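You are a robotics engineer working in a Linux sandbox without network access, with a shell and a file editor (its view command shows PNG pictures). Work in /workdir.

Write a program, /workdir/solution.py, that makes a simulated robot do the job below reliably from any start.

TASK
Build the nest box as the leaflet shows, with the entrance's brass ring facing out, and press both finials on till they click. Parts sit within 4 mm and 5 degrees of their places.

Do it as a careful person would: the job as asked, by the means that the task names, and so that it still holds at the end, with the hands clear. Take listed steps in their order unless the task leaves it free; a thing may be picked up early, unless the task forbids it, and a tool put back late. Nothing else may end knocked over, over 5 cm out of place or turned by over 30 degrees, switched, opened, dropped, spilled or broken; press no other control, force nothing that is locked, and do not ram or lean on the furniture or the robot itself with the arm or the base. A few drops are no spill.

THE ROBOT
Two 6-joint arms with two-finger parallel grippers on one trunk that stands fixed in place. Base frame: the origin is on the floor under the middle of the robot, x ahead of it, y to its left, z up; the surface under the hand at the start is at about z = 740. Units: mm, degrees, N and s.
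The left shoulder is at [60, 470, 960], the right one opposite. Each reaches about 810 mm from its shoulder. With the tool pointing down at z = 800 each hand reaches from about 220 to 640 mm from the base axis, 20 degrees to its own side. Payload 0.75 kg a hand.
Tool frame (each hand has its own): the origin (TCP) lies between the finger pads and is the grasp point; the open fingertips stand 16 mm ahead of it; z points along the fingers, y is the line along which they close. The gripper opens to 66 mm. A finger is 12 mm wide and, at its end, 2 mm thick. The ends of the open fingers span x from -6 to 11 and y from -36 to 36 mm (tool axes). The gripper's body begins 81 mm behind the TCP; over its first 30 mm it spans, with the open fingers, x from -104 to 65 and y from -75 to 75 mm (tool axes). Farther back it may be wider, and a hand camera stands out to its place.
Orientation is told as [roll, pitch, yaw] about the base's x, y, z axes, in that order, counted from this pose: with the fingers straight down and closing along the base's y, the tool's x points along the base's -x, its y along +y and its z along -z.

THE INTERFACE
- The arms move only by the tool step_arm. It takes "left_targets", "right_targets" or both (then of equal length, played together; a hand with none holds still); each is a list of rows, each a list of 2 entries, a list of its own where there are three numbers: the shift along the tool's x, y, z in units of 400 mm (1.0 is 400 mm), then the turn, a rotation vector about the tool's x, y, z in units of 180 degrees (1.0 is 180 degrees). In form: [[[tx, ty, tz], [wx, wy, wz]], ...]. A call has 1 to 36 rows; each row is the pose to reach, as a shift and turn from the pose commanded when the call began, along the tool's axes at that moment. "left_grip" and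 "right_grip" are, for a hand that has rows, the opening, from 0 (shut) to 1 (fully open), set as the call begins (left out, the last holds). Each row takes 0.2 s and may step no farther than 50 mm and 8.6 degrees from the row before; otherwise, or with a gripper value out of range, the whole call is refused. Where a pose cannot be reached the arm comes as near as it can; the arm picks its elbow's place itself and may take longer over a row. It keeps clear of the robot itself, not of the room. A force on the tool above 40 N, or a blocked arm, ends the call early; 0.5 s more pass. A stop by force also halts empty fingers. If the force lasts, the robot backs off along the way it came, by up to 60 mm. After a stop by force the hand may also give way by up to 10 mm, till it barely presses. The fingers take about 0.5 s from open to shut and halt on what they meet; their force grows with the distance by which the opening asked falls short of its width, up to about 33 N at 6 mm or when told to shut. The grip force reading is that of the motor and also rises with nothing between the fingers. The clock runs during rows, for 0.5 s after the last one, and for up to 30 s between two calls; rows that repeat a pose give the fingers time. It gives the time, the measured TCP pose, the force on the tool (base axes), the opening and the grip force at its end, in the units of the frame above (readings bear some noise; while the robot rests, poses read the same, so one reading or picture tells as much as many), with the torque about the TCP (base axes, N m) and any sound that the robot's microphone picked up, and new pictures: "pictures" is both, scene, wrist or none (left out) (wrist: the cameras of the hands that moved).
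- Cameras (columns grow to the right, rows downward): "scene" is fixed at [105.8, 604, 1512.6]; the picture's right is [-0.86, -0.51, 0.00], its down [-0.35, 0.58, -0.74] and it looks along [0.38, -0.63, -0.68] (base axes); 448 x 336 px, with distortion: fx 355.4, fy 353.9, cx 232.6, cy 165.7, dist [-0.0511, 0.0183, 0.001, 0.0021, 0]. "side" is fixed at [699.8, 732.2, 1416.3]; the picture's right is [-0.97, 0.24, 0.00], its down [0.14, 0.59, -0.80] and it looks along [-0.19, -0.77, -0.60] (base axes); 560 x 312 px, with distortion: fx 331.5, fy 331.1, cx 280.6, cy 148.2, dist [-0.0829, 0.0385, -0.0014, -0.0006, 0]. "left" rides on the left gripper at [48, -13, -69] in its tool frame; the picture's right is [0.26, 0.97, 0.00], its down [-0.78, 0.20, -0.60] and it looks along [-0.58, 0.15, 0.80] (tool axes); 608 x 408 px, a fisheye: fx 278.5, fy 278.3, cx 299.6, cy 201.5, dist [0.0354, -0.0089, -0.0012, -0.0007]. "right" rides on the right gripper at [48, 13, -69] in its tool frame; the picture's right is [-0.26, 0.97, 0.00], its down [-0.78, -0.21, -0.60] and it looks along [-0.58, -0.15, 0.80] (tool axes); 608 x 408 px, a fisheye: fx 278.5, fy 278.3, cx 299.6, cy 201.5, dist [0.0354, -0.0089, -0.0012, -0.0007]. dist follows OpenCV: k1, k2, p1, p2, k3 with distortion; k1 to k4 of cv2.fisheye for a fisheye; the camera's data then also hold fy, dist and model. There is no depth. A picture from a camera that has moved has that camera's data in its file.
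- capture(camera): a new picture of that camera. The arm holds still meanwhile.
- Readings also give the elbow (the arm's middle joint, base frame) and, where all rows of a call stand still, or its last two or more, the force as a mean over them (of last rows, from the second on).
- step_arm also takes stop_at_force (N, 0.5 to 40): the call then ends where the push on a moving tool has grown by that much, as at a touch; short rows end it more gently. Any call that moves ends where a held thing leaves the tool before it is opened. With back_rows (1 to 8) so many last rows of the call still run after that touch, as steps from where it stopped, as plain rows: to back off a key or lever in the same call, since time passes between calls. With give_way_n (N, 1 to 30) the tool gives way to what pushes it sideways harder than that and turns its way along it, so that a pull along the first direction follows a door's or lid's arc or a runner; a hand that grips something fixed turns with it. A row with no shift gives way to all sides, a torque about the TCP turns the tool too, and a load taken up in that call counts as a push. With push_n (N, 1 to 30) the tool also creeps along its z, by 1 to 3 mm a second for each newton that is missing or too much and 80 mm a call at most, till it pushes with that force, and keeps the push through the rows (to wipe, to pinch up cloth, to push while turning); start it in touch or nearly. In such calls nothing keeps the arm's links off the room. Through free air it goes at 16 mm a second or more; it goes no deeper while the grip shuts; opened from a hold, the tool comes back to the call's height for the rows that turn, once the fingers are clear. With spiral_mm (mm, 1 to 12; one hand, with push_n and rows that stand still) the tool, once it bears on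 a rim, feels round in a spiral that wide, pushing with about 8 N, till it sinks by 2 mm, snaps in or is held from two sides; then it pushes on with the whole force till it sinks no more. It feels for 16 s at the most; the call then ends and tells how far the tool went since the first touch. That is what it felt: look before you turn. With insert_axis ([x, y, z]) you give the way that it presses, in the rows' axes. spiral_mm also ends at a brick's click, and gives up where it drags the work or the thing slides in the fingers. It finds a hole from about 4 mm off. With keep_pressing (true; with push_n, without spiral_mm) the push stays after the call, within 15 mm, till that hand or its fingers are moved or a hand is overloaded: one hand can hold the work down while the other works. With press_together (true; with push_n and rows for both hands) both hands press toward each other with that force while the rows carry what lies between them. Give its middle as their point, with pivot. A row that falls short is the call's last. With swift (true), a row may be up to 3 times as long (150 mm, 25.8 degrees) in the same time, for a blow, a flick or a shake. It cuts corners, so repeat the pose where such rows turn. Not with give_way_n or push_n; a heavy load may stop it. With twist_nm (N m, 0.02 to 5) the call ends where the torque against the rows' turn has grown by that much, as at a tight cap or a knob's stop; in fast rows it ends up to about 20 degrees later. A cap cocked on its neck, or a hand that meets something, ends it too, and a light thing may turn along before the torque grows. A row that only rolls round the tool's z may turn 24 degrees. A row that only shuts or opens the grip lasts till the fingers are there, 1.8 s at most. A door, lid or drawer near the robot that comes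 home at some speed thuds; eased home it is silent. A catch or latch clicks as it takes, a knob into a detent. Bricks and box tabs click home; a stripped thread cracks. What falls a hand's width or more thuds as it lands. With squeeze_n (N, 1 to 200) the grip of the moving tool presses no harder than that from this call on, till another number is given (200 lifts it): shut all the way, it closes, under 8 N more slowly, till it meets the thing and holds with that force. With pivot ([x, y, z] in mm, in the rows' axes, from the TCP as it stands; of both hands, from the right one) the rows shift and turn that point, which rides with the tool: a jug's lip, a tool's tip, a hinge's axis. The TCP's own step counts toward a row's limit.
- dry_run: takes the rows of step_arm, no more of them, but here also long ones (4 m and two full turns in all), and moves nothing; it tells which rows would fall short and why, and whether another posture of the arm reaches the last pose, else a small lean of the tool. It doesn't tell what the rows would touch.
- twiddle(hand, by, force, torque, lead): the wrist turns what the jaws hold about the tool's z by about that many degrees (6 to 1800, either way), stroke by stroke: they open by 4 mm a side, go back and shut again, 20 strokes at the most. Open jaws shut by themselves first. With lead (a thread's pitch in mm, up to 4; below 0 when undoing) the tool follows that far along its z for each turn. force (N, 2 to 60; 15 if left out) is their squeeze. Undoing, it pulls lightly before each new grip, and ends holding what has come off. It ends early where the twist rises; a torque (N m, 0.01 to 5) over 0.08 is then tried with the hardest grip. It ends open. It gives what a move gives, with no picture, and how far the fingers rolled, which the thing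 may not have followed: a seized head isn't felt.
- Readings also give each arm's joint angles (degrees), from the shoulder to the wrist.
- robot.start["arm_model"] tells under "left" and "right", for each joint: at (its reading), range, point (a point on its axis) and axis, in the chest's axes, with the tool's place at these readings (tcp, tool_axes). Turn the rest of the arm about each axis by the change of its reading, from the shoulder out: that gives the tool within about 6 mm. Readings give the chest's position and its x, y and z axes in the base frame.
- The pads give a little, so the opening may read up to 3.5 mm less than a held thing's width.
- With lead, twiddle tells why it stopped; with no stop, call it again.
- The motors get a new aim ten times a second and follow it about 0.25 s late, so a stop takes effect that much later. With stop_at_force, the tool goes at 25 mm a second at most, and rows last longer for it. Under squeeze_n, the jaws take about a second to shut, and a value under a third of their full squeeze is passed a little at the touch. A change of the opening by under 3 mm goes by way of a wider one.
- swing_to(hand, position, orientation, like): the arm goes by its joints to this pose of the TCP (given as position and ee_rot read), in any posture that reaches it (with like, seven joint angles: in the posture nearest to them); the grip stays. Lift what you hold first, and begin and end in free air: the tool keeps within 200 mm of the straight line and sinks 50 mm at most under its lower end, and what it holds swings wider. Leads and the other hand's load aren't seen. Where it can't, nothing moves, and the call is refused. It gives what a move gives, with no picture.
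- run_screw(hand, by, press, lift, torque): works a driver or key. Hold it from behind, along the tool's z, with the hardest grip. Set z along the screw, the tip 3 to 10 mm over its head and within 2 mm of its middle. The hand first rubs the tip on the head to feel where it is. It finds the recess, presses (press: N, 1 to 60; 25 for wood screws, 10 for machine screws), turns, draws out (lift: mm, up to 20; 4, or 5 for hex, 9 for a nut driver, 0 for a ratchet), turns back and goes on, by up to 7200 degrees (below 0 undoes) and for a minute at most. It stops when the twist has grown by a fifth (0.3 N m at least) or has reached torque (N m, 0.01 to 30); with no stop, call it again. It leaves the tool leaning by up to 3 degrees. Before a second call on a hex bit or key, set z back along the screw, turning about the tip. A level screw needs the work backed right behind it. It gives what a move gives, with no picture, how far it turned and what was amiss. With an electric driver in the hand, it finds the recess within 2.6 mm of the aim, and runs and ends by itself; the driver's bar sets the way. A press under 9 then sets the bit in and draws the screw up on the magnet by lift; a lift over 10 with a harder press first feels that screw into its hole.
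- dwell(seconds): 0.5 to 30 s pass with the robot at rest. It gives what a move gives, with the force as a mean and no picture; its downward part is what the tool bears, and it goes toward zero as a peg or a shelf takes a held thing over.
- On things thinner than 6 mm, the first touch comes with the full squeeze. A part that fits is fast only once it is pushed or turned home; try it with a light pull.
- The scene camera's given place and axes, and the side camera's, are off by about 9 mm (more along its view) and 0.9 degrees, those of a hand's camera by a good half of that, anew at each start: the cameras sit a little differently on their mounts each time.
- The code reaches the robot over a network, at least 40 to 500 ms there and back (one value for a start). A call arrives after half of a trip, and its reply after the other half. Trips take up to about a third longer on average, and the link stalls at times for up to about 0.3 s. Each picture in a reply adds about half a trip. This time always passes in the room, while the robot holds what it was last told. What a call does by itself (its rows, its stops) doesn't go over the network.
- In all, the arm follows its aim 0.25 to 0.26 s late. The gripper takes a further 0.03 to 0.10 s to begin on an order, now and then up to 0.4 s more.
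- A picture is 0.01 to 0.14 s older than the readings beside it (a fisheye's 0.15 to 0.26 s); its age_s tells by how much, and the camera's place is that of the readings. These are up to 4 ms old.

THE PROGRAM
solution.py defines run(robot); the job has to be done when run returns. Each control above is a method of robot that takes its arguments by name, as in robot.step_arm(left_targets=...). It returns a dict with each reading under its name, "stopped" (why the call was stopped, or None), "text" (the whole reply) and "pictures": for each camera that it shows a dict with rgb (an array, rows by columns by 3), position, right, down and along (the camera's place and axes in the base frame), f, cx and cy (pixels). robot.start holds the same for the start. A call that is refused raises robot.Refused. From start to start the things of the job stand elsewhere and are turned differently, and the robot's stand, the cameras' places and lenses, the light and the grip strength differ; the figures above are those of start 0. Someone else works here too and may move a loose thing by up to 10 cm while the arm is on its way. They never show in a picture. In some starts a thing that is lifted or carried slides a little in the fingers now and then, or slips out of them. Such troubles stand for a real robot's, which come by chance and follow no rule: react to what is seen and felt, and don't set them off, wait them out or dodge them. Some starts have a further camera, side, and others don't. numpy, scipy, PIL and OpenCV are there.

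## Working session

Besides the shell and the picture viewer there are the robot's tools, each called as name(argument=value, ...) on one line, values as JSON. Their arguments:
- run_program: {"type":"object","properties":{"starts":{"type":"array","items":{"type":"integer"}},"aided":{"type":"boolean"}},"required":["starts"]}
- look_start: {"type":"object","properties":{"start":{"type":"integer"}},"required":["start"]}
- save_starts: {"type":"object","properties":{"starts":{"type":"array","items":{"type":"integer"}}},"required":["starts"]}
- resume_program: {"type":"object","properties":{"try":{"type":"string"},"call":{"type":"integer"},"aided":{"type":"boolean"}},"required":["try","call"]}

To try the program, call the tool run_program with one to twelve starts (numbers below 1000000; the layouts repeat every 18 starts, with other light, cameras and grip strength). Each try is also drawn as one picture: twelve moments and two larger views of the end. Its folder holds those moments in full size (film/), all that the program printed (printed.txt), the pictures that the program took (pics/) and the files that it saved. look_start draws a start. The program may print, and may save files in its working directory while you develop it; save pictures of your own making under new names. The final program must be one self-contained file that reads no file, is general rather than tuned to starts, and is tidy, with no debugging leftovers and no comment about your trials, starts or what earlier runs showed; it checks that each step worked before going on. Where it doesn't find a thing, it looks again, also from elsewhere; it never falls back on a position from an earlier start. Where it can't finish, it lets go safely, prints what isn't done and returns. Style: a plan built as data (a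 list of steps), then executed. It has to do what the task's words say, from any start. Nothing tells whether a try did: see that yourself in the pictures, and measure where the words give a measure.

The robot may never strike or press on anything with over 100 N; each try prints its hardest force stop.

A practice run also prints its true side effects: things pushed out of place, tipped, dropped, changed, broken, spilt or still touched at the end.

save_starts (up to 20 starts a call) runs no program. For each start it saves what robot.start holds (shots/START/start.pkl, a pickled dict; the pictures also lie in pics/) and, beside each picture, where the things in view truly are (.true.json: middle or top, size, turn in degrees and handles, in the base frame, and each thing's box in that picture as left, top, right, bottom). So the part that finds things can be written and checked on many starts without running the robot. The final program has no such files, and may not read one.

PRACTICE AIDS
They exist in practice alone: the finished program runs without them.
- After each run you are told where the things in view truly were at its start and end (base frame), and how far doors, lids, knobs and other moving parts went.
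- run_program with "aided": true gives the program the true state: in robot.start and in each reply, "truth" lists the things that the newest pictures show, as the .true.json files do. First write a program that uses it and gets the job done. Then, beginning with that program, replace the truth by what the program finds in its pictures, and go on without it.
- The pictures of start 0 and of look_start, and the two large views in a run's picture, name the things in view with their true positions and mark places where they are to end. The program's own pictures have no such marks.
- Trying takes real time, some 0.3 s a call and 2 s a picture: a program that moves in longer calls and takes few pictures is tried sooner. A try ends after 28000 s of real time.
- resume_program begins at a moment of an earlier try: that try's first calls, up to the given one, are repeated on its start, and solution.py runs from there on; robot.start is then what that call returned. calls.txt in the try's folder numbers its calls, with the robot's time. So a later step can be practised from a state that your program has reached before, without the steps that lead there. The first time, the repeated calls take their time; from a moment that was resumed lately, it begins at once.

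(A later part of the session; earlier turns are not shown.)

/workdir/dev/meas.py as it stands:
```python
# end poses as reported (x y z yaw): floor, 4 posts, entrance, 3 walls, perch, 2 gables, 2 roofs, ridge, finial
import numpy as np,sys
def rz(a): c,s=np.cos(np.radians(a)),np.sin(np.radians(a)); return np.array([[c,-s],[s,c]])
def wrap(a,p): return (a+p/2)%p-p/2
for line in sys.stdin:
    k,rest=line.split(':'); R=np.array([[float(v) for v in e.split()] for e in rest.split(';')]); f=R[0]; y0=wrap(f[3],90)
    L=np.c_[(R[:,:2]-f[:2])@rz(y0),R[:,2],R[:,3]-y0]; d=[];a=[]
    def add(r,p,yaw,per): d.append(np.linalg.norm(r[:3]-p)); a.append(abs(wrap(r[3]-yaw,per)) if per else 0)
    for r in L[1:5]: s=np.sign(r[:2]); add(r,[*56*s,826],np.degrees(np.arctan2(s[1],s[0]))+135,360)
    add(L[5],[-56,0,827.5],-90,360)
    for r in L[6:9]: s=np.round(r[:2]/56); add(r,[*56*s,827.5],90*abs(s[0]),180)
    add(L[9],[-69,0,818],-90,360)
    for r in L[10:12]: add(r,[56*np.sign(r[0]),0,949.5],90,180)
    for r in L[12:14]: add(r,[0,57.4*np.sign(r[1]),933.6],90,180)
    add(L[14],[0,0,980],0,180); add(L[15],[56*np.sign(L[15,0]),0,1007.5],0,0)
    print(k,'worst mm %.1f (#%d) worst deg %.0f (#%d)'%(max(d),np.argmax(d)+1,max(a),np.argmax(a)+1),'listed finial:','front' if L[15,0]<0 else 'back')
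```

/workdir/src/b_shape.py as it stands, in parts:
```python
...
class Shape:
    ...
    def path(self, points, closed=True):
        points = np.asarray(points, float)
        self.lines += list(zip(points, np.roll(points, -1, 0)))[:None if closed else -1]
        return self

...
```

run_program(starts=[131,132,133,134,135,136,137,138,139,140,141,142])

```text
start 131: the program ran to its end; ended at 1303 s after 540 calls; force stops 0; side effects: none; picture: runs/030_start131/film.png
truly, at the start (base frame, mm): mortised floor board middle [517.0, 137.0, 749.0], turned -7.0 degrees; grooved post middle [377.0, 265.0, 828.0], turned -90.0 degrees; grooved post middle [443.0, 265.0, 828.0], turned 90.0 degrees; grooved post middle [508.0, 265.0, 828.0], turned 0.0 degrees; grooved post middle [572.0, 265.0, 828.0], turned -90.0 degrees; entrance wall middle [460.0, 355.0, 817.0], turned 0.0 degrees; plain wall middle [460.0, 405.0, 817.0], turned 0.0 degrees; plain wall middle [460.0, 455.0, 817.0], turned 0.0 degrees; plain wall middle [460.0, 505.0, 817.0], turned 0.0 degrees; walnut perch middle [342.0, 142.0, 746.0], turned -121.0 degrees; pine gable middle [483.0, -72.0, 791.0], turned -68.0 degrees; pine gable middle [590.0, -114.0, 791.0], turned -92.0 degrees; teal roof board middle [490.0, -235.0, 803.0], turned -3.0 degrees; teal roof board middle [490.0, -285.0, 803.0], turned -3.0 degrees; white ridge bar middle [401.0, -89.0, 751.0], turned -94.0 degrees; red finial middle [287.0, -64.0, 756.0], turned -150.0 degrees
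truly, at the end (base frame, mm): mortised floor board middle [373.0, 47.0, 749.0], turned -6.0 degrees; grooved post middle [423.0, -14.0, 826.0], turned 84.0 degrees; grooved post middle [435.0, 97.0, 826.0], turned 174.0 degrees; grooved post middle [312.0, -3.0, 826.0], turned -6.0 degrees; grooved post middle [323.0, 109.0, 826.0], turned -96.0 degrees; entrance wall middle [318.0, 54.0, 827.0], turned -96.0 degrees; plain wall middle [379.0, 103.0, 827.0], turned -6.0 degrees; plain wall middle [429.0, 41.0, 827.0], turned 84.0 degrees; plain wall middle [367.0, -9.0, 827.0], turned 174.0 degrees; walnut perch middle [304.0, 55.0, 817.0], turned -95.0 degrees; pine gable middle [428.0, 41.0, 949.0], turned -96.0 degrees; pine gable middle [317.0, 53.0, 950.0], turned 84.0 degrees; teal roof board middle [379.0, 105.0, 933.0], turned 84.0 degrees; teal roof board middle [367.0, -10.0, 933.0], turned 84.0 degrees; white ridge bar middle [373.0, 47.0, 980.0], turned -6.0 degrees; red finial middle [317.0, 53.0, 1008.0], turned 102.0 degrees
The nest box is built, and both finials have clicked.

start 132: the program ran to its end; ended at 1143 s after 523 calls; force stops 0; side effects: none; picture: runs/030_start132/film.png
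truly, at the start (base frame, mm): mortised floor board middle [485.0, 88.0, 749.0], turned 101.0 degrees; grooved post middle [377.0, 215.0, 828.0], turned -90.0 degrees; grooved post middle [443.0, 215.0, 828.0], turned 90.0 degrees; grooved post middle [508.0, 215.0, 828.0], turned 0.0 degrees; grooved post middle [572.0, 215.0, 828.0], turned -90.0 degrees; entrance wall middle [460.0, 305.0, 817.0], turned 0.0 degrees; plain wall middle [460.0, 355.0, 817.0], turned 0.0 degrees; plain wall middle [460.0, 405.0, 817.0], turned 0.0 degrees; plain wall middle [460.0, 455.0, 817.0], turned 0.0 degrees; walnut perch middle [286.0, 72.0, 746.0], turned -72.0 degrees; pine gable middle [494.0, -159.0, 791.0], turned -102.0 degrees; pine gable middle [553.0, -139.0, 791.0], turned -86.0 degrees; teal roof board middle [490.0, -285.0, 803.0], turned -3.0 degrees; teal roof board middle [490.0, -335.0, 803.0], turned -3.0 degrees; white ridge bar middle [403.0, -124.0, 751.0], turned 72.0 degrees; red finial middle [557.0, -37.0, 756.0], turned -89.0 degrees
truly, at the end (base frame, mm): mortised floor board middle [364.0, 52.0, 749.0], turned 84.0 degrees; grooved post middle [414.0, -10.0, 826.0], turned 84.0 degrees; grooved post middle [425.0, 102.0, 826.0], turned 174.0 degrees; grooved post middle [302.0, 1.0, 826.0], turned -5.0 degrees; grooved post middle [313.0, 113.0, 826.0], turned -96.0 degrees; entrance wall middle [308.0, 57.0, 827.0], turned -96.0 degrees; plain wall middle [369.0, 107.0, 827.0], turned 174.0 degrees; plain wall middle [420.0, 46.0, 827.0], turned 84.0 degrees; plain wall middle [358.0, -4.0, 827.0], turned 174.0 degrees; walnut perch middle [295.0, 59.0, 817.0], turned -94.0 degrees; pine gable middle [308.0, 57.0, 950.0], turned -96.0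 degrees; pine gable middle [419.0, 46.0, 950.0], turned -96.0 degrees; teal roof board middle [369.0, 109.0, 933.0], turned 84.0 degrees; teal roof board middle [358.0, -6.0, 933.0], turned 84.0 degrees; white ridge bar middle [364.0, 51.0, 980.0], turned 174.0 degrees; red finial middle [308.0, 57.0, 1008.0], turned -89.0 degrees
The nest box is built, and both finials have clicked.

start 133: the program ran to its end; ended at 1231 s after 543 calls; force stops 0; side effects: none; picture: runs/030_start133/film.png
truly, at the start (base frame, mm): mortised floor board middle [534.0, 71.0, 749.0], turned -100.0 degrees; grooved post middle [377.0, 215.0, 828.0], turned -90.0 degrees; grooved post middle [443.0, 215.0, 828.0], turned 90.0 degrees; grooved post middle [508.0, 215.0, 828.0], turned 0.0 degrees; grooved post middle [572.0, 215.0, 828.0], turned -90.0 degrees; entrance wall middle [460.0, 305.0, 817.0], turned 0.0 degrees; plain wall middle [460.0, 355.0, 817.0], turned 0.0 degrees; plain wall middle [460.0, 405.0, 817.0], turned 0.0 degrees; plain wall middle [460.0, 455.0, 817.0], turned 0.0 degrees; walnut perch middle [281.0, -9.0, 746.0], turned -88.0 degrees; pine gable middle [391.0, -23.0, 791.0], turned -105.0 degrees; pine gable middle [544.0, -152.0, 791.0], turned -116.0 degrees; teal roof board middle [490.0, -285.0, 803.0], turned -3.0 degrees; teal roof board middle [490.0, -335.0, 803.0], turned -3.0 degrees; white ridge bar middle [653.0, -135.0, 751.0], turned 76.0 degrees; red finial middle [386.0, 150.0, 756.0], turned 45.0 degrees
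truly, at the end (base frame, mm): mortised floor board middle [370.0, 45.0, 749.0], turned -95.0 degrees; grooved post middle [421.0, -16.0, 826.0], turned 85.0 degrees; grooved post middle [431.0, 96.0, 826.0], turned 175.0 degrees; grooved post middle [310.0, -7.0, 826.0], turned -5.0 degrees; grooved post middle [319.0, 105.0, 826.0], turned -95.0 degrees; entrance wall middle [314.0, 50.0, 827.0], turned -95.0 degrees; plain wall middle [375.0, 101.0, 827.0], turned -5.0 degrees; plain wall middle [426.0, 40.0, 827.0], turned 85.0 degrees; plain wall middle [366.0, -11.0, 827.0], turned 175.0 degrees; walnut perch middle [301.0, 51.0, 817.0], turned -93.0 degrees; pine gable middle [426.0, 40.0, 950.0], turned 85.0 degrees; pine gable middle [314.0, 49.0, 950.0], turned -95.0 degrees; teal roof board middle [375.0, 102.0, 933.0], turned 85.0 degrees; teal roof board middle [365.0, -13.0, 933.0], turned 85.0 degrees; white ridge bar middle [370.0, 45.0, 980.0], turned 175.0 degrees; red finial middle [426.0, 40.0, 1008.0], turned -107.0 degrees
The nest box is built, and both finials have clicked.

start 134: the program ran to its end; ended at 1143 s after 546 calls; force stops 0; side effects: none; picture: runs/030_start134/film.png
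truly, at the start (base frame, mm): mortised floor board middle [567.0, 66.0, 749.0], turned -13.0 degrees; grooved post middle [427.0, 215.0, 828.0], turned -90.0 degrees; grooved post middle [493.0, 215.0, 828.0], turned 90.0 degrees; grooved post middle [558.0, 215.0, 828.0], turned 0.0 degrees; grooved post middle [622.0, 215.0, 828.0], turned -90.0 degrees; entrance wall middle [510.0, 305.0, 817.0], turned 0.0 degrees; plain wall middle [510.0, 355.0, 817.0], turned 0.0 degrees; plain wall middle [510.0, 405.0, 817.0], turned 0.0 degrees; plain wall middle [510.0, 455.0, 817.0], turned 0.0 degrees; walnut perch middle [390.0, -21.0, 746.0], turned -84.0 degrees; pine gable middle [553.0, -167.0, 791.0], turned -87.0 degrees; pine gable middle [610.0, -124.0, 791.0], turned -90.0 degrees; teal roof board middle [540.0, -285.0, 803.0], turned -3.0 degrees; teal roof board middle [540.0, -335.0, 803.0], turned -3.0 degrees; white ridge bar middle [418.0, -217.0, 751.0], turned -177.0 degrees; red finial middle [438.0, 74.0, 756.0], turned 27.0 degrees
truly, at the end (base frame, mm): mortised floor board middle [383.0, 48.0, 749.0], turned -5.0 degrees; grooved post middle [434.0, -12.0, 826.0], turned 85.0 degrees; grooved post middle [444.0, 99.0, 826.0], turned 175.0 degrees; grooved post middle [322.0, -2.0, 826.0], turned -5.0 degrees; grooved post middle [333.0, 109.0, 826.0], turned -95.0 degrees; entrance wall middle [328.0, 54.0, 827.0], turned -95.0 degrees; plain wall middle [378.0, -7.0, 827.0], turned -5.0 degrees; plain wall middle [389.0, 104.0, 827.0], turned -5.0 degrees; plain wall middle [439.0, 44.0, 827.0], turned 85.0 degrees; walnut perch middle [314.0, 55.0, 817.0], turned -94.0 degrees; pine gable middle [439.0, 44.0, 950.0], turned -95.0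 degrees; pine gable middle [327.0, 53.0, 950.0], turned 85.0 degrees; teal roof board middle [378.0, -9.0, 933.0], turned 85.0 degrees; teal roof board middle [388.0, 106.0, 933.0], turned 85.0 degrees; white ridge bar middle [383.0, 49.0, 980.0], turned -5.0 degrees; red finial middle [439.0, 44.0, 1008.0], turned 7.0 degrees
The nest box is built, and both finials have clicked.

start 135: the program ran to its end; ended at 1186 s after 510 calls; force stops 0; side effects: none; picture: runs/030_start135/film.png
truly, at the start (base frame, mm): mortised floor board middle [534.0, -32.0, 749.0], turned 105.0 degrees; grooved post middle [427.0, 115.0, 828.0], turned -90.0 degrees; grooved post middle [493.0, 115.0, 828.0], turned 90.0 degrees; grooved post middle [558.0, 115.0, 828.0], turned 0.0 degrees; grooved post middle [622.0, 115.0, 828.0], turned -90.0 degrees; entrance wall middle [510.0, 205.0, 817.0], turned 0.0 degrees; plain wall middle [510.0, 255.0, 817.0], turned 0.0 degrees; plain wall middle [510.0, 305.0, 817.0], turned 0.0 degrees; plain wall middle [510.0, 355.0, 817.0], turned 0.0 degrees; walnut perch middle [393.0, 16.0, 746.0], turned -70.0 degrees; pine gable middle [543.0, -232.0, 791.0], turned -107.0 degrees; pine gable middle [644.0, -247.0, 791.0], turned -106.0 degrees; teal roof board middle [540.0, -385.0, 803.0], turned -3.0 degrees; teal roof board middle [540.0, -435.0, 803.0], turned -3.0 degrees; white ridge bar middle [438.0, -243.0, 751.0], turned -96.0 degrees; red finial middle [352.0, -211.0, 756.0], turned 58.0 degrees
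truly, at the end (base frame, mm): mortised floor board middle [387.0, -16.0, 749.0], turned 85.0 degrees; grooved post middle [438.0, -76.0, 826.0], turned 86.0 degrees; grooved post middle [448.0, 36.0, 826.0], turned 175.0 degrees; grooved post middle [327.0, -67.0, 826.0], turned -5.0 degrees; grooved post middle [336.0, 45.0, 826.0], turned -95.0 degrees; entrance wall middle [331.0, -12.0, 827.0], turned -95.0 degrees; plain wall middle [383.0, -72.0, 827.0], turned 175.0 degrees; plain wall middle [443.0, -20.0, 827.0], turned -95.0 degrees; plain wall middle [392.0, 40.0, 827.0], turned -5.0 degrees; walnut perch middle [318.0, -11.0, 817.0], turned -93.0 degrees; pine gable middle [443.0, -21.0, 950.0], turned -95.0 degrees; pine gable middle [331.0, -11.0, 950.0], turned -95.0 degrees; teal roof board middle [382.0, -74.0, 933.0], turned 85.0 degrees; teal roof board middle [392.0, 42.0, 933.0], turned 85.0 degrees; white ridge bar middle [387.0, -16.0, 980.0], turned 175.0 degrees; red finial middle [443.0, -21.0, 1008.0], turned -42.0 degrees
The nest box is built, and both finials have clicked.

start 136: the program ran to its end; ended at 1328 s after 584 calls; force stops 0; side effects: none; picture: runs/030_start136/film.png
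truly, at the start (base frame, mm): mortised floor board middle [434.0, 2.0, 749.0], turned -176.0 degrees; grooved post middle [377.0, 165.0, 828.0], turned -90.0 degrees; grooved post middle [443.0, 165.0, 828.0], turned 90.0 degrees; grooved post middle [508.0, 165.0, 828.0], turned 0.0 degrees; grooved post middle [572.0, 165.0, 828.0], turned -90.0 degrees; entrance wall middle [460.0, 255.0, 817.0], turned 0.0 degrees; plain wall middle [460.0, 305.0, 817.0], turned 0.0 degrees; plain wall middle [460.0, 355.0, 817.0], turned 0.0 degrees; plain wall middle [460.0, 405.0, 817.0], turned 0.0 degrees; walnut perch middle [303.0, -64.0, 746.0], turned -81.0 degrees; pine gable middle [473.0, -214.0, 791.0], turned -115.0 degrees; pine gable middle [561.0, -132.0, 791.0], turned -92.0 degrees; teal roof board middle [490.0, -335.0, 803.0], turned -3.0 degrees; teal roof board middle [490.0, -385.0, 803.0], turned -3.0 degrees; white ridge bar middle [386.0, -203.0, 751.0], turned 92.0 degrees; red finial middle [315.0, -130.0, 756.0], turned -90.0 degrees
truly, at the end (base frame, mm): mortised floor board middle [379.0, 40.0, 749.0], turned 175.0 degrees; grooved post middle [430.0, -21.0, 826.0], turned 86.0 degrees; grooved post middle [439.0, 91.0, 826.0], turned 175.0 degrees; grooved post middle [319.0, -11.0, 826.0], turned -5.0 degrees; grooved post middle [328.0, 100.0, 826.0], turned -95.0 degrees; entrance wall middle [323.0, 45.0, 827.0], turned -95.0 degrees; plain wall middle [384.0, 96.0, 827.0], turned 175.0 degrees; plain wall middle [375.0, -16.0, 827.0], turned 175.0 degrees; walnut perch middle [310.0, 46.0, 817.0], turned -93.0 degrees; pine gable middle [323.0, 45.0, 950.0], turned 85.0 degrees; pine gable middle [434.0, 35.0, 950.0], turned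 -95.0 degrees; teal roof board middle [374.0, -18.0, 933.0], turned 85.0 degrees; teal roof board middle [383.0, 98.0, 933.0], turned 85.0 degrees; white ridge bar middle [379.0, 40.0, 980.0], turned 175.0 degrees; red finial middle [434.0, 35.0, 1008.0], turned 168.0 degrees; red finial middle [323.0, 45.0, 1008.0], turned -77.0 degrees
The nest box is built, and both finials have clicked.

start 137: the program ran to its end; ended at 1453 s after 583 calls; force stops 1, the hardest at 45 N; side effects: none; picture: runs/030_start137/film.png
truly, at the start (base frame, mm): mortised floor board middle [458.0, 52.0, 749.0], turned 100.0 degrees; grooved post middle [377.0, 215.0, 828.0], turned -90.0 degrees; grooved post middle [443.0, 215.0, 828.0], turned 90.0 degrees; grooved post middle [508.0, 215.0, 828.0], turned 0.0 degrees; grooved post middle [572.0, 215.0, 828.0], turned -90.0 degrees; entrance wall middle [460.0, 305.0, 817.0], turned 0.0 degrees; plain wall middle [460.0, 355.0, 817.0], turned 0.0 degrees; plain wall middle [460.0, 405.0, 817.0], turned 0.0 degrees; plain wall middle [460.0, 455.0, 817.0], turned 0.0 degrees; walnut perch middle [355.0, -79.0, 746.0], turned -66.0 degrees; pine gable middle [443.0, -138.0, 791.0], turned -92.0 degrees; pine gable middle [589.0, -121.0, 791.0], turned -86.0 degrees; teal roof board middle [490.0, -285.0, 803.0], turned -3.0 degrees; teal roof board middle [490.0, -335.0, 803.0], turned -3.0 degrees; white ridge bar middle [325.0, -284.0, 751.0], turned 113.0 degrees; red finial middle [278.0, -36.0, 756.0], turned 121.0 degrees
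truly, at the end (base frame, mm): mortised floor board middle [370.0, 47.0, 749.0], turned 86.0 degrees; grooved post middle [422.0, -13.0, 826.0], turned 86.0 degrees; grooved post middle [430.0, 99.0, 826.0], turned 176.0 degrees; grooved post middle [310.0, -6.0, 826.0], turned -4.0 degrees; grooved post middle [318.0, 107.0, 826.0], turned -94.0 degrees; entrance wall middle [314.0, 51.0, 827.0], turned -94.0 degrees; plain wall middle [374.0, 103.0, 827.0], turned 176.0 degrees; plain wall middle [426.0, 43.0, 827.0], turned 86.0 degrees; plain wall middle [366.0, -9.0, 827.0], turned 176.0 degrees; walnut perch middle [301.0, 52.0, 817.0], turned -93.0 degrees; pine gable middle [426.0, 43.0, 949.0], turned -94.0 degrees; pine gable middle [314.0, 50.0, 950.0], turned 86.0 degrees; teal roof board middle [366.0, -11.0, 933.0], turned 86.0 degrees; teal roof board middle [374.0, 104.0, 933.0], turned 86.0 degrees; white ridge bar middle [370.0, 47.0, 980.0], turned -4.0 degrees; red finial middle [426.0, 43.0, 1008.0], turned 165.0 degrees
The nest box is built, and both finials have clicked.

start 138: the program ran to its end; ended at 1078 s after 528 calls; force stops 0; side effects: none; picture: runs/030_start138/film.png
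truly, at the start (base frame, mm): mortised floor board middle [464.0, 25.0, 749.0], turned -91.0 degrees; grooved post middle [377.0, 215.0, 828.0], turned -90.0 degrees; grooved post middle [442.0, 215.0, 828.0], turned 90.0 degrees; grooved post middle [507.0, 215.0, 828.0], turned 0.0 degrees; grooved post middle [572.0, 215.0, 828.0], turned -90.0 degrees; entrance wall middle [460.0, 305.0, 817.0], turned 0.0 degrees; plain wall middle [460.0, 355.0, 817.0], turned 0.0 degrees; plain wall middle [460.0, 405.0, 817.0], turned 0.0 degrees; plain wall middle [460.0, 455.0, 817.0], turned 0.0 degrees; walnut perch middle [348.0, 159.0, 746.0], turned -88.0 degrees; pine gable middle [474.0, -156.0, 791.0], turned -87.0 degrees; pine gable middle [593.0, -117.0, 791.0], turned -90.0 degrees; teal roof board middle [490.0, -285.0, 803.0], turned -3.0 degrees; teal roof board middle [490.0, -335.0, 803.0], turned -3.0 degrees; white ridge bar middle [390.0, -165.0, 751.0], turned -90.0 degrees; red finial middle [281.0, -227.0, 756.0], turned -46.0 degrees
truly, at the end (base frame, mm): mortised floor board middle [364.0, 53.0, 749.0], turned -94.0 degrees; grooved post middle [416.0, -7.0, 826.0], turned 86.0 degrees; grooved post middle [424.0, 106.0, 826.0], turned 176.0 degrees; grooved post middle [304.0, 1.0, 826.0], turned -4.0 degrees; grooved post middle [312.0, 113.0, 826.0], turned -94.0 degrees; entrance wall middle [308.0, 58.0, 827.0], turned -94.0 degrees; plain wall middle [368.0, 110.0, 827.0], turned 176.0 degrees; plain wall middle [419.0, 50.0, 827.0], turned 86.0 degrees; plain wall middle [360.0, -3.0, 827.0], turned 176.0 degrees; walnut perch middle [295.0, 59.0, 817.0], turned -93.0 degrees; pine gable middle [420.0, 49.0, 950.0], turned -94.0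 degrees; pine gable middle [308.0, 57.0, 950.0], turned -94.0 degrees; teal roof board middle [360.0, -4.0, 933.0], turned 86.0 degrees; teal roof board middle [368.0, 111.0, 933.0], turned 86.0 degrees; white ridge bar middle [364.0, 53.0, 980.0], turned -4.0 degrees; red finial middle [308.0, 57.0, 1008.0], turned -137.0 degrees
The nest box is built, and both finials have clicked.

start 139: the program ran to its end; ended at 1343 s after 534 calls; force stops 0; side effects: none; picture: runs/030_start139/film.png
truly, at the start (base frame, mm): mortised floor board middle [506.0, -10.0, 749.0], turned 170.0 degrees; grooved post middle [327.0, 165.0, 828.0], turned -90.0 degrees; grooved post middle [393.0, 165.0, 828.0], turned 90.0 degrees; grooved post middle [458.0, 165.0, 828.0], turned 0.0 degrees; grooved post middle [522.0, 165.0, 828.0], turned -90.0 degrees; entrance wall middle [410.0, 255.0, 817.0], turned 0.0 degrees; plain wall middle [410.0, 305.0, 817.0], turned 0.0 degrees; plain wall middle [410.0, 355.0, 817.0], turned 0.0 degrees; plain wall middle [410.0, 405.0, 817.0], turned 0.0 degrees; walnut perch middle [359.0, 13.0, 746.0], turned -57.0 degrees; pine gable middle [374.0, -126.0, 791.0], turned -85.0 degrees; pine gable middle [476.0, -199.0, 791.0], turned -73.0 degrees; teal roof board middle [440.0, -335.0, 803.0], turned -3.0 degrees; teal roof board middle [440.0, -385.0, 803.0], turned -3.0 degrees; white ridge bar middle [272.0, -147.0, 751.0], turned -93.0 degrees; red finial middle [349.0, 85.0, 756.0], turned -32.0 degrees
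truly, at the end (base frame, mm): mortised floor board middle [379.0, 25.0, 749.0], turned 175.0 degrees; grooved post middle [430.0, -36.0, 826.0], turned 85.0 degrees; grooved post middle [440.0, 76.0, 826.0], turned 175.0 degrees; grooved post middle [318.0, -26.0, 826.0], turned -5.0 degrees; grooved post middle [328.0, 86.0, 826.0], turned -95.0 degrees; entrance wall middle [323.0, 31.0, 827.0], turned -95.0 degrees; plain wall middle [374.0, -30.0, 828.0], turned -6.0 degrees; plain wall middle [384.0, 81.0, 827.0], turned 175.0 degrees; plain wall middle [435.0, 21.0, 827.0], turned 85.0 degrees; walnut perch middle [310.0, 32.0, 817.0], turned -94.0 degrees; pine gable middle [435.0, 20.0, 950.0], turned 85.0 degrees; pine gable middle [323.0, 31.0, 950.0], turned 85.0 degrees; teal roof board middle [384.0, 83.0, 933.0], turned 85.0 degrees; teal roof board middle [373.0, -32.0, 933.0], turned 85.0 degrees; white ridge bar middle [378.0, 25.0, 980.0], turned -5.0 degrees; red finial middle [435.0, 20.0, 1008.0], turned 56.0 degrees
The nest box is built, and both finials have clicked.

start 140: the program ran to its end; ended at 1117 s after 518 calls; force stops 0; side effects: none; picture: runs/030_start140/film.png
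truly, at the start (base frame, mm): mortised floor board middle [553.0, 80.0, 749.0], turned -3.0 degrees; grooved post middle [377.0, 215.0, 828.0], turned -90.0 degrees; grooved post middle [443.0, 215.0, 828.0], turned 90.0 degrees; grooved post middle [508.0, 215.0, 828.0], turned 0.0 degrees; grooved post middle [572.0, 215.0, 828.0], turned -90.0 degrees; entrance wall middle [460.0, 305.0, 817.0], turned 0.0 degrees; plain wall middle [460.0, 355.0, 817.0], turned 0.0 degrees; plain wall middle [460.0, 405.0, 817.0], turned 0.0 degrees; plain wall middle [460.0, 455.0, 817.0], turned 0.0 degrees; walnut perch middle [358.0, -61.0, 746.0], turned -83.0 degrees; pine gable middle [519.0, -173.0, 791.0], turned -95.0 degrees; pine gable middle [660.0, -109.0, 791.0], turned -127.0 degrees; teal roof board middle [490.0, -285.0, 803.0], turned -3.0 degrees; teal roof board middle [490.0, -335.0, 803.0], turned -3.0 degrees; white ridge bar middle [423.0, -129.0, 751.0], turned 91.0 degrees; red finial middle [285.0, 108.0, 756.0], turned 80.0 degrees
truly, at the end (base frame, mm): mortised floor board middle [376.0, 47.0, 749.0], turned -4.0 degrees; grooved post middle [427.0, -13.0, 826.0], turned 86.0 degrees; grooved post middle [316.0, -5.0, 826.0], turned -5.0 degrees; grooved post middle [436.0, 99.0, 826.0], turned 176.0 degrees; grooved post middle [324.0, 107.0, 826.0], turned -94.0 degrees; entrance wall middle [320.0, 52.0, 827.0], turned -94.0 degrees; plain wall middle [380.0, 103.0, 827.0], turned -4.0 degrees; plain wall middle [431.0, 44.0, 827.0], turned 86.0 degrees; plain wall middle [372.0, -9.0, 827.0], turned 176.0 degrees; walnut perch middle [306.0, 53.0, 817.0], turned 72.0 degrees; pine gable middle [319.0, 52.0, 950.0], turned -94.0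 degrees; pine gable middle [431.0, 43.0, 950.0], turned -94.0 degrees; teal roof board middle [380.0, 105.0, 933.0], turned 86.0 degrees; teal roof board middle [371.0, -10.0, 933.0], turned 86.0 degrees; white ridge bar middle [376.0, 47.0, 980.0], turned -4.0 degrees; red finial middle [431.0, 43.0, 1008.0], turned -89.0 degrees
The nest box is built, and both finials have clicked.

start 141: the program ran to its end; ended at 1231 s after 538 calls; force stops 0; side effects: none; picture: runs/030_start141/film.png
truly, at the start (base frame, mm): mortised floor board middle [452.0, 37.0, 749.0], turned 178.0 degrees; grooved post middle [377.0, 215.0, 828.0], turned -90.0 degrees; grooved post middle [442.0, 215.0, 828.0], turned 90.0 degrees; grooved post middle [507.0, 215.0, 828.0], turned 0.0 degrees; grooved post middle [572.0, 215.0, 828.0], turned -90.0 degrees; entrance wall middle [460.0, 305.0, 817.0], turned 0.0 degrees; plain wall middle [460.0, 355.0, 817.0], turned 0.0 degrees; plain wall middle [460.0, 405.0, 817.0], turned 0.0 degrees; plain wall middle [460.0, 455.0, 817.0], turned 0.0 degrees; walnut perch middle [308.0, 53.0, 746.0], turned -101.0 degrees; pine gable middle [477.0, -158.0, 791.0], turned -84.0 degrees; pine gable middle [579.0, -57.0, 791.0], turned -86.0 degrees; teal roof board middle [490.0, -285.0, 803.0], turned -3.0 degrees; teal roof board middle [490.0, -335.0, 803.0], turned -3.0 degrees; white ridge bar middle [400.0, -158.0, 751.0], turned -76.0 degrees; red finial middle [294.0, -40.0, 756.0], turned -112.0 degrees
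truly, at the end (base frame, mm): mortised floor board middle [367.0, 52.0, 749.0], turned 177.0 degrees; grooved post middle [420.0, -7.0, 826.0], turned 87.0 degrees; grooved post middle [427.0, 105.0, 826.0], turned 177.0 degrees; grooved post middle [308.0, 0.0, 826.0], turned -3.0 degrees; grooved post middle [315.0, 112.0, 826.0], turned -93.0 degrees; entrance wall middle [312.0, 56.0, 827.0], turned -93.0 degrees; plain wall middle [371.0, 109.0, 827.0], turned 176.0 degrees; plain wall middle [423.0, 50.0, 827.0], turned 87.0 degrees; plain wall middle [364.0, -4.0, 827.0], turned 177.0 degrees; walnut perch middle [298.0, 57.0, 817.0], turned -92.0 degrees; pine gable middle [423.0, 50.0, 949.0], turned -93.0 degrees; pine gable middle [311.0, 56.0, 949.0], turned -94.0 degrees; teal roof board middle [364.0, -5.0, 933.0], turned 87.0 degrees; teal roof board middle [371.0, 111.0, 933.0], turned 87.0 degrees; white ridge bar middle [367.0, 52.0, 980.0], turned -3.0 degrees; red finial middle [311.0, 56.0, 1008.0], turned 131.0 degrees
The nest box is built, and both finials have clicked.

start 142: the program ran to its end; ended at 1120 s after 496 calls; force stops 0; side effects: none; picture: runs/030_start142/film.png
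truly, at the start (base frame, mm): mortised floor board middle [523.0, -9.0, 749.0], turned -81.0 degrees; grooved post middle [327.0, 165.0, 828.0], turned -90.0 degrees; grooved post middle [393.0, 165.0, 828.0], turned 90.0 degrees; grooved post middle [458.0, 165.0, 828.0], turned 0.0 degrees; grooved post middle [522.0, 165.0, 828.0], turned -90.0 degrees; entrance wall middle [410.0, 255.0, 817.0], turned 0.0 degrees; plain wall middle [410.0, 305.0, 817.0], turned 0.0 degrees; plain wall middle [410.0, 355.0, 817.0], turned 0.0 degrees; plain wall middle [410.0, 405.0, 817.0], turned 0.0 degrees; walnut perch middle [281.0, -5.0, 746.0], turned -74.0 degrees; pine gable middle [431.0, -211.0, 791.0], turned -117.0 degrees; pine gable middle [521.0, -225.0, 791.0], turned -92.0 degrees; teal roof board middle [440.0, -335.0, 803.0], turned -3.0 degrees; teal roof board middle [440.0, -385.0, 803.0], turned -3.0 degrees; white ridge bar middle [305.0, -153.0, 751.0], turned -83.0 degrees; red finial middle [564.0, -265.0, 756.0], turned 85.0 degrees
truly, at the end (base frame, mm): mortised floor board middle [367.0, 26.0, 749.0], turned -96.0 degrees; grooved post middle [418.0, -36.0, 826.0], turned 84.0 degrees; grooved post middle [429.0, 76.0, 826.0], turned 175.0 degrees; grooved post middle [306.0, -25.0, 826.0], turned -6.0 degrees; grooved post middle [317.0, 87.0, 826.0], turned -96.0 degrees; entrance wall middle [312.0, 32.0, 827.0], turned -96.0 degrees; plain wall middle [373.0, 82.0, 827.0], turned 174.0 degrees; plain wall middle [423.0, 21.0, 827.0], turned 84.0 degrees; plain wall middle [362.0, -30.0, 827.0], turned 174.0 degrees; walnut perch middle [298.0, 33.0, 817.0], turned -94.0 degrees; pine gable middle [423.0, 20.0, 950.0], turned 84.0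 degrees; pine gable middle [311.0, 31.0, 950.0], turned -96.0 degrees; teal roof board middle [373.0, 83.0, 933.0], turned 84.0 degrees; teal roof board middle [361.0, -32.0, 933.0], turned 84.0 degrees; white ridge bar middle [367.0, 25.0, 980.0], turned -6.0 degrees; red finial middle [311.0, 31.0, 1008.0], turned -146.0 degrees
The nest box is built, and both finials have clicked.
```

```bash
cd /workdir; ls runs/030_start137 runs/030_start137/film; head -c 600 runs/030_start137/calls.txt; grep -v -E "step_arm$|capture$" runs/030_start137/calls.txt; ls runs/030_start137/pics | wc -l; ls runs/030_start137/pics | head -8; python dev/meas.py <<'E'
131:373 47 749 -6;423 -14 826 84;435 97 826 174;312 -3 826 -6;323 109 826 -96;318 54 827 -96;379 103 827 -6;429 41 827 84;367 -9 827 174;304 55 817 -95;428 41 949 -96;317 53 950 84;379 105 933 84;367 -10 933 84;373 47 980 -6;317 53 1008 102
132:364 52 749 84;414 -10 826 84;425 102 826 174;302 1 826 -5;313 113 826 -96;308 57 827 -96;369 107 827 174;420 46 827 84;358 -4 827 174;295 59 817 -94;308 57 950 -96;419 46 950 -96;369 109 933 84;358 -6 933 84;364 51 980 174;308 57 1008 -89
133:370 45 749 -95;421 -16 826 85;431 96 826 175;310 -7 826 -5;319 105 826 -95;314 50 827 -95;375 101 827 -5;426 40 827 85;366 -11 827 175;301 51 817 -93;426 40 950 85;314 49 950 -95;375 102 933 85;365 -13 933 85;370 45 980 175;426 40 1008 0
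134:383 48 749 -5;434 -12 826 85;444 99 826 175;322 -2 826 -5;333 109 826 -95;328 54 827 -95;378 -7 827 -5;389 104 827 -5;439 44 827 85;314 55 817 -94;439 44 950 -95;327 53 950 85;378 -9 933 85;388 106 933 85;383 49 980 -5;439 44 1008 7
135:387 -16 749 85;438 -76 826 86;448 36 826 175;327 -67 826 -5;336 45 826 -95;331 -12 827 -95;383 -72 827 175;443 -20 827 -95;392 40 827 -5;318 -11 817 -93;443 -21 950 -95;331 -11 950 -95;382 -74 933 85;392 42 933 85;387 -16 980 175;443 -21 1008 0
137:370 47 749 86;422 -13 826 86;430 99 826 176;310 -6 826 -4;318 107 826 -94;314 51 827 -94;374 103 827 176;426 43 827 86;366 -9 827 176;301 52 817 -93;426 43 949 -94;314 50 950 86;366 -11 933 86;374 104 933 86;370 47 980 -4;426 43 1008 0
138:364 53 749 -94;416 -7 826 86;424 106 826 176;304 1 826 -4;312 113 826 -94;308 58 827 -94;368 110 827 176;419 50 827 86;360 -3 827 176;295 59 817 -93;420 49 950 -94;308 57 950 -94;360 -4 933 86;368 111 933 86;364 53 980 -4;308 57 1008 0
139:379 25 749 175;430 -36 826 85;440 76 826 175;318 -26 826 -5;328 86 826 -95;323 31 827 -95;374 -30 828 -6;384 81 827 175;435 21 827 85;310 32 817 -94;435 20 950 85;323 31 950 85;384 83 933 85;373 -32 933 85;378 25 980 -5;435 20 1008 0
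140:376 47 749 -4;427 -13 826 86;316 -5 826 -5;436 99 826 176;324 107 826 -94;320 52 827 -94;380 103 827 -4;431 44 827 86;372 -9 827 176;306 53 817 72;319 52 950 -94;431 43 950 -94;380 105 933 86;371 -10 933 86;376 47 980 -4;431 43 1008 0
141:367 52 749 177;420 -7 826 87;427 105 826 177;308 0 826 -3;315 112 826 -93;312 56 827 -93;371 109 827 176;423 50 827 87;364 -4 827 177;298 57 817 -92;423 50 949 -93;311 56 949 -94;364 -5 933 87;371 111 933 87;367 52 980 -3;311 56 1008 0
142:367 26 749 -96;418 -36 826 84;429 76 826 175;306 -25 826 -6;317 87 826 -96;312 32 827 -96;373 82 827 174;423 21 827 84;362 -30 827 174;298 33 817 -94;423 20 950 84;311 31 950 -96;373 83 933 84;361 -32 933 84;367 25 980 -6;311 31 1008 0
E
python - <<'E'
import cv2,numpy as np,glob
ims=[]
for k in range(131,143):
    im=cv2.imread(sorted(glob.glob(f'/workdir/runs/030_start{k}/film/11_*.png'))[-1]); print(im.shape,end=' ')
    h,w=im.shape[:2]; c=cv2.resize(im[int(.1*h):int(.72*h),int(.22*w):int(.78*w)],(480,400),interpolation=cv2.INTER_CUBIC); cv2.putText(c,str(k),(4,20),0,.7,(0,255,255),2); ims.append(c)
cv2.imwrite('/tmp/m.png',np.vstack([np.hstack(ims[i:i+4]) for i in (0,4,8)]))
E
```

```text
runs/030_start137:
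calls.txt
film
film.png
pics
printed.txt
solution.py

runs/030_start137/film:
00_0s.png
01_44s.png
02_111s.png
03_172s.png
04_245s.png
05_339s.png
06_478s.png
07_662s.png
08_910s.png
09_1064s.png
10_1247s.png
11_1453s.png
1 0.2 s capture
2 0.9 s capture
3 6.9 s step_arm
4 9.3 s step_arm
5 9.7 s capture
6 16.7 s step_arm
7 17.1 s capture
8 20.1 s step_arm
9 20.6 s capture
10 23.6 s step_arm
11 24.0 s capture
12 29.0 s step_arm
13 33.6 s step_arm
14 36.5 s step_arm
15 37.0 s capture
16 44.0 s step_arm
17 44.4 s capture
18 47.4 s step_arm
19 47.9 s capture
20 50.8 s step_arm
21 51.3 s capture
22 76.4 s step_arm
23 81.0 s step_arm
24 87.0 s step_arm
25 87.4 s capture
26 89.4 s step_arm
27 91.8 s step_arm
28 93.9 s step_arm
29 95.7 s step_arm
30 97.8 s step_arm
31 98.2 s capture
32 103.8 s step_arm
33 108.6 s step_a324
000_left.json
000_left.png
000_right.json
000_right.png
000_scene.json
000_scene.png
000_side.json
000_side.png
131 worst mm 1.4 (#5) worst deg 1 (#9) listed finial: front
132 worst mm 1.3 (#4) worst deg 2 (#9) listed finial: front
133 worst mm 1.3 (#3) worst deg 2 (#9) listed finial: back
134 worst mm 1.5 (#5) worst deg 1 (#9) listed finial: back
135 worst mm 1.4 (#9) worst deg 2 (#9) listed finial: back
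137 worst mm 1.1 (#3) worst deg 1 (#9) listed finial: back
138 worst mm 1.6 (#9) worst deg 1 (#9) listed finial: front
139 worst mm 1.4 (#9) worst deg 1 (#6) listed finial: back
140 worst mm 1.9 (#9) worst deg 166 (#9) listed finial: back
141 worst mm 2.0 (#13) worst deg 1 (#6) listed finial: front
142 worst mm 1.3 (#3) worst deg 2 (#9) listed finial: front
(400, 640, 3) (400, 640, 3) (400, 640, 3) (400, 640, 3) (400, 640, 3) (400, 640, 3) (400, 640, 3) (400, 640, 3) (400, 640, 3) (400, 640, 3) (400, 640, 3) (400, 640, 3) 
```

View /tmp/m.png

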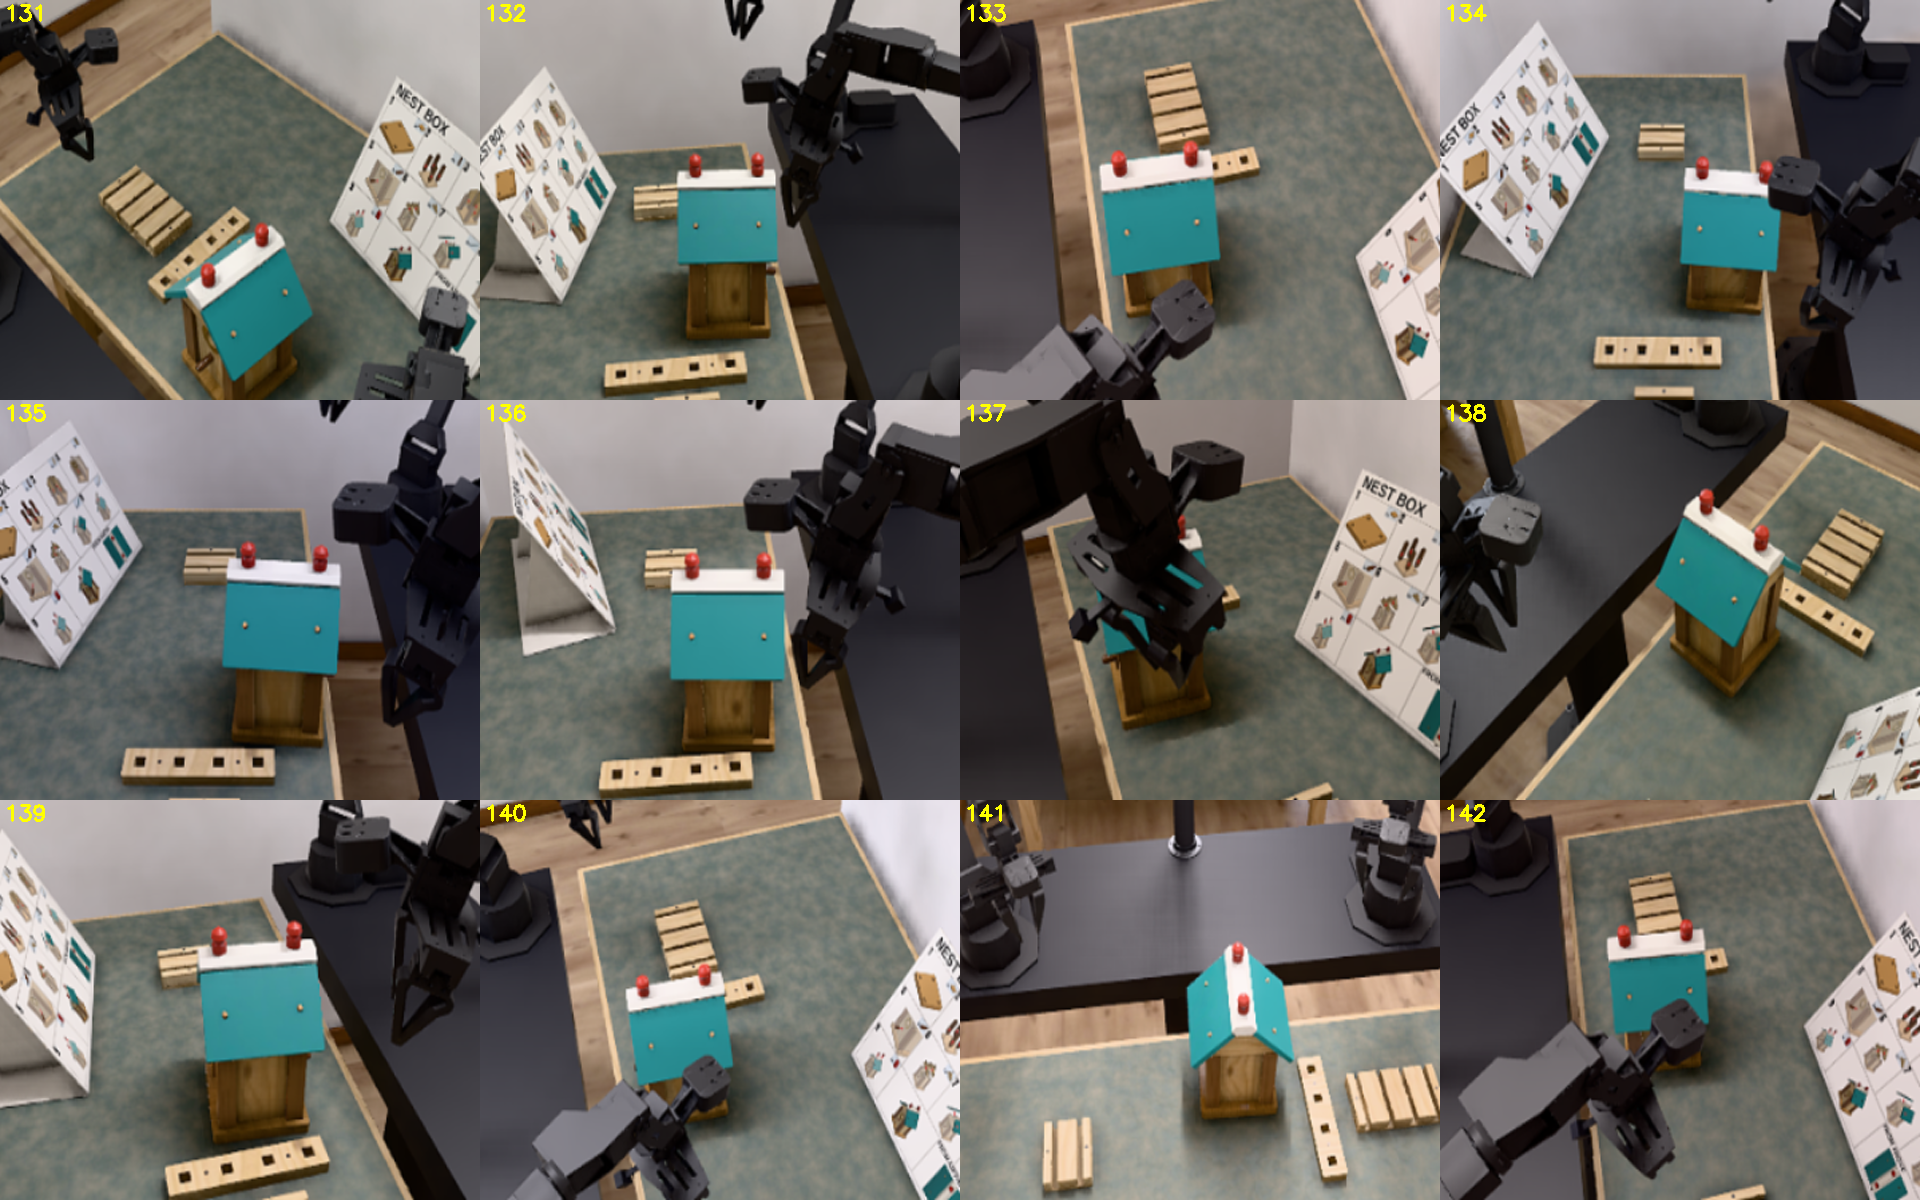

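```bash
cd /workdir; cat > dev/sheet.py <<'E'
import cv2,numpy as np,glob,sys,os
run,lo,hi=sys.argv[1],int(sys.argv[2]),int(sys.argv[3]); W=int(sys.argv[4]) if len(sys.argv)>4 else 150
fs=[f for f in sorted(glob.glob(f'/workdir/runs/{run}/pics/*.png')) if lo<=int(os.path.basename(f)[:3])<=hi and ('left' in f or 'right' in f)]
ims=[]
for f in fs:
    c=cv2.resize(cv2.imread(f)[:330,60:550],(W,int(W*330/490)),interpolation=cv2.INTER_AREA); cv2.putText(c,os.path.basename(f)[:5],(2,12),0,.42,(0,255,255),1); ims.append(c)
n=1950//W; ims+=[ims[0]*0]*(-len(ims)%n)
cv2.imwrite('/tmp/m.png',np.vstack([np.hstack(ims[i:i+n]) for i in range(0,len(ims),n)]))
E
python dev/sheet.py 030_start137 1 999; cat runs/030_start137/pics/05*_left.json | head -c 700
```

```text
{"position": [332.5, 375.5, 868.4], "right": [0.7304, -0.6814, -0.0486], "down": [-0.413, -0.4971, 0.7631], "along": [-0.544, -0.5372, -0.6445], "f": 278.5, "cx": 299.6, "cy": 201.5, "fy": 278.3, "dist": [0.0354, -0.0089, -0.0012, -0.0007], "model": "fisheye", "age_s": 0.251}
```

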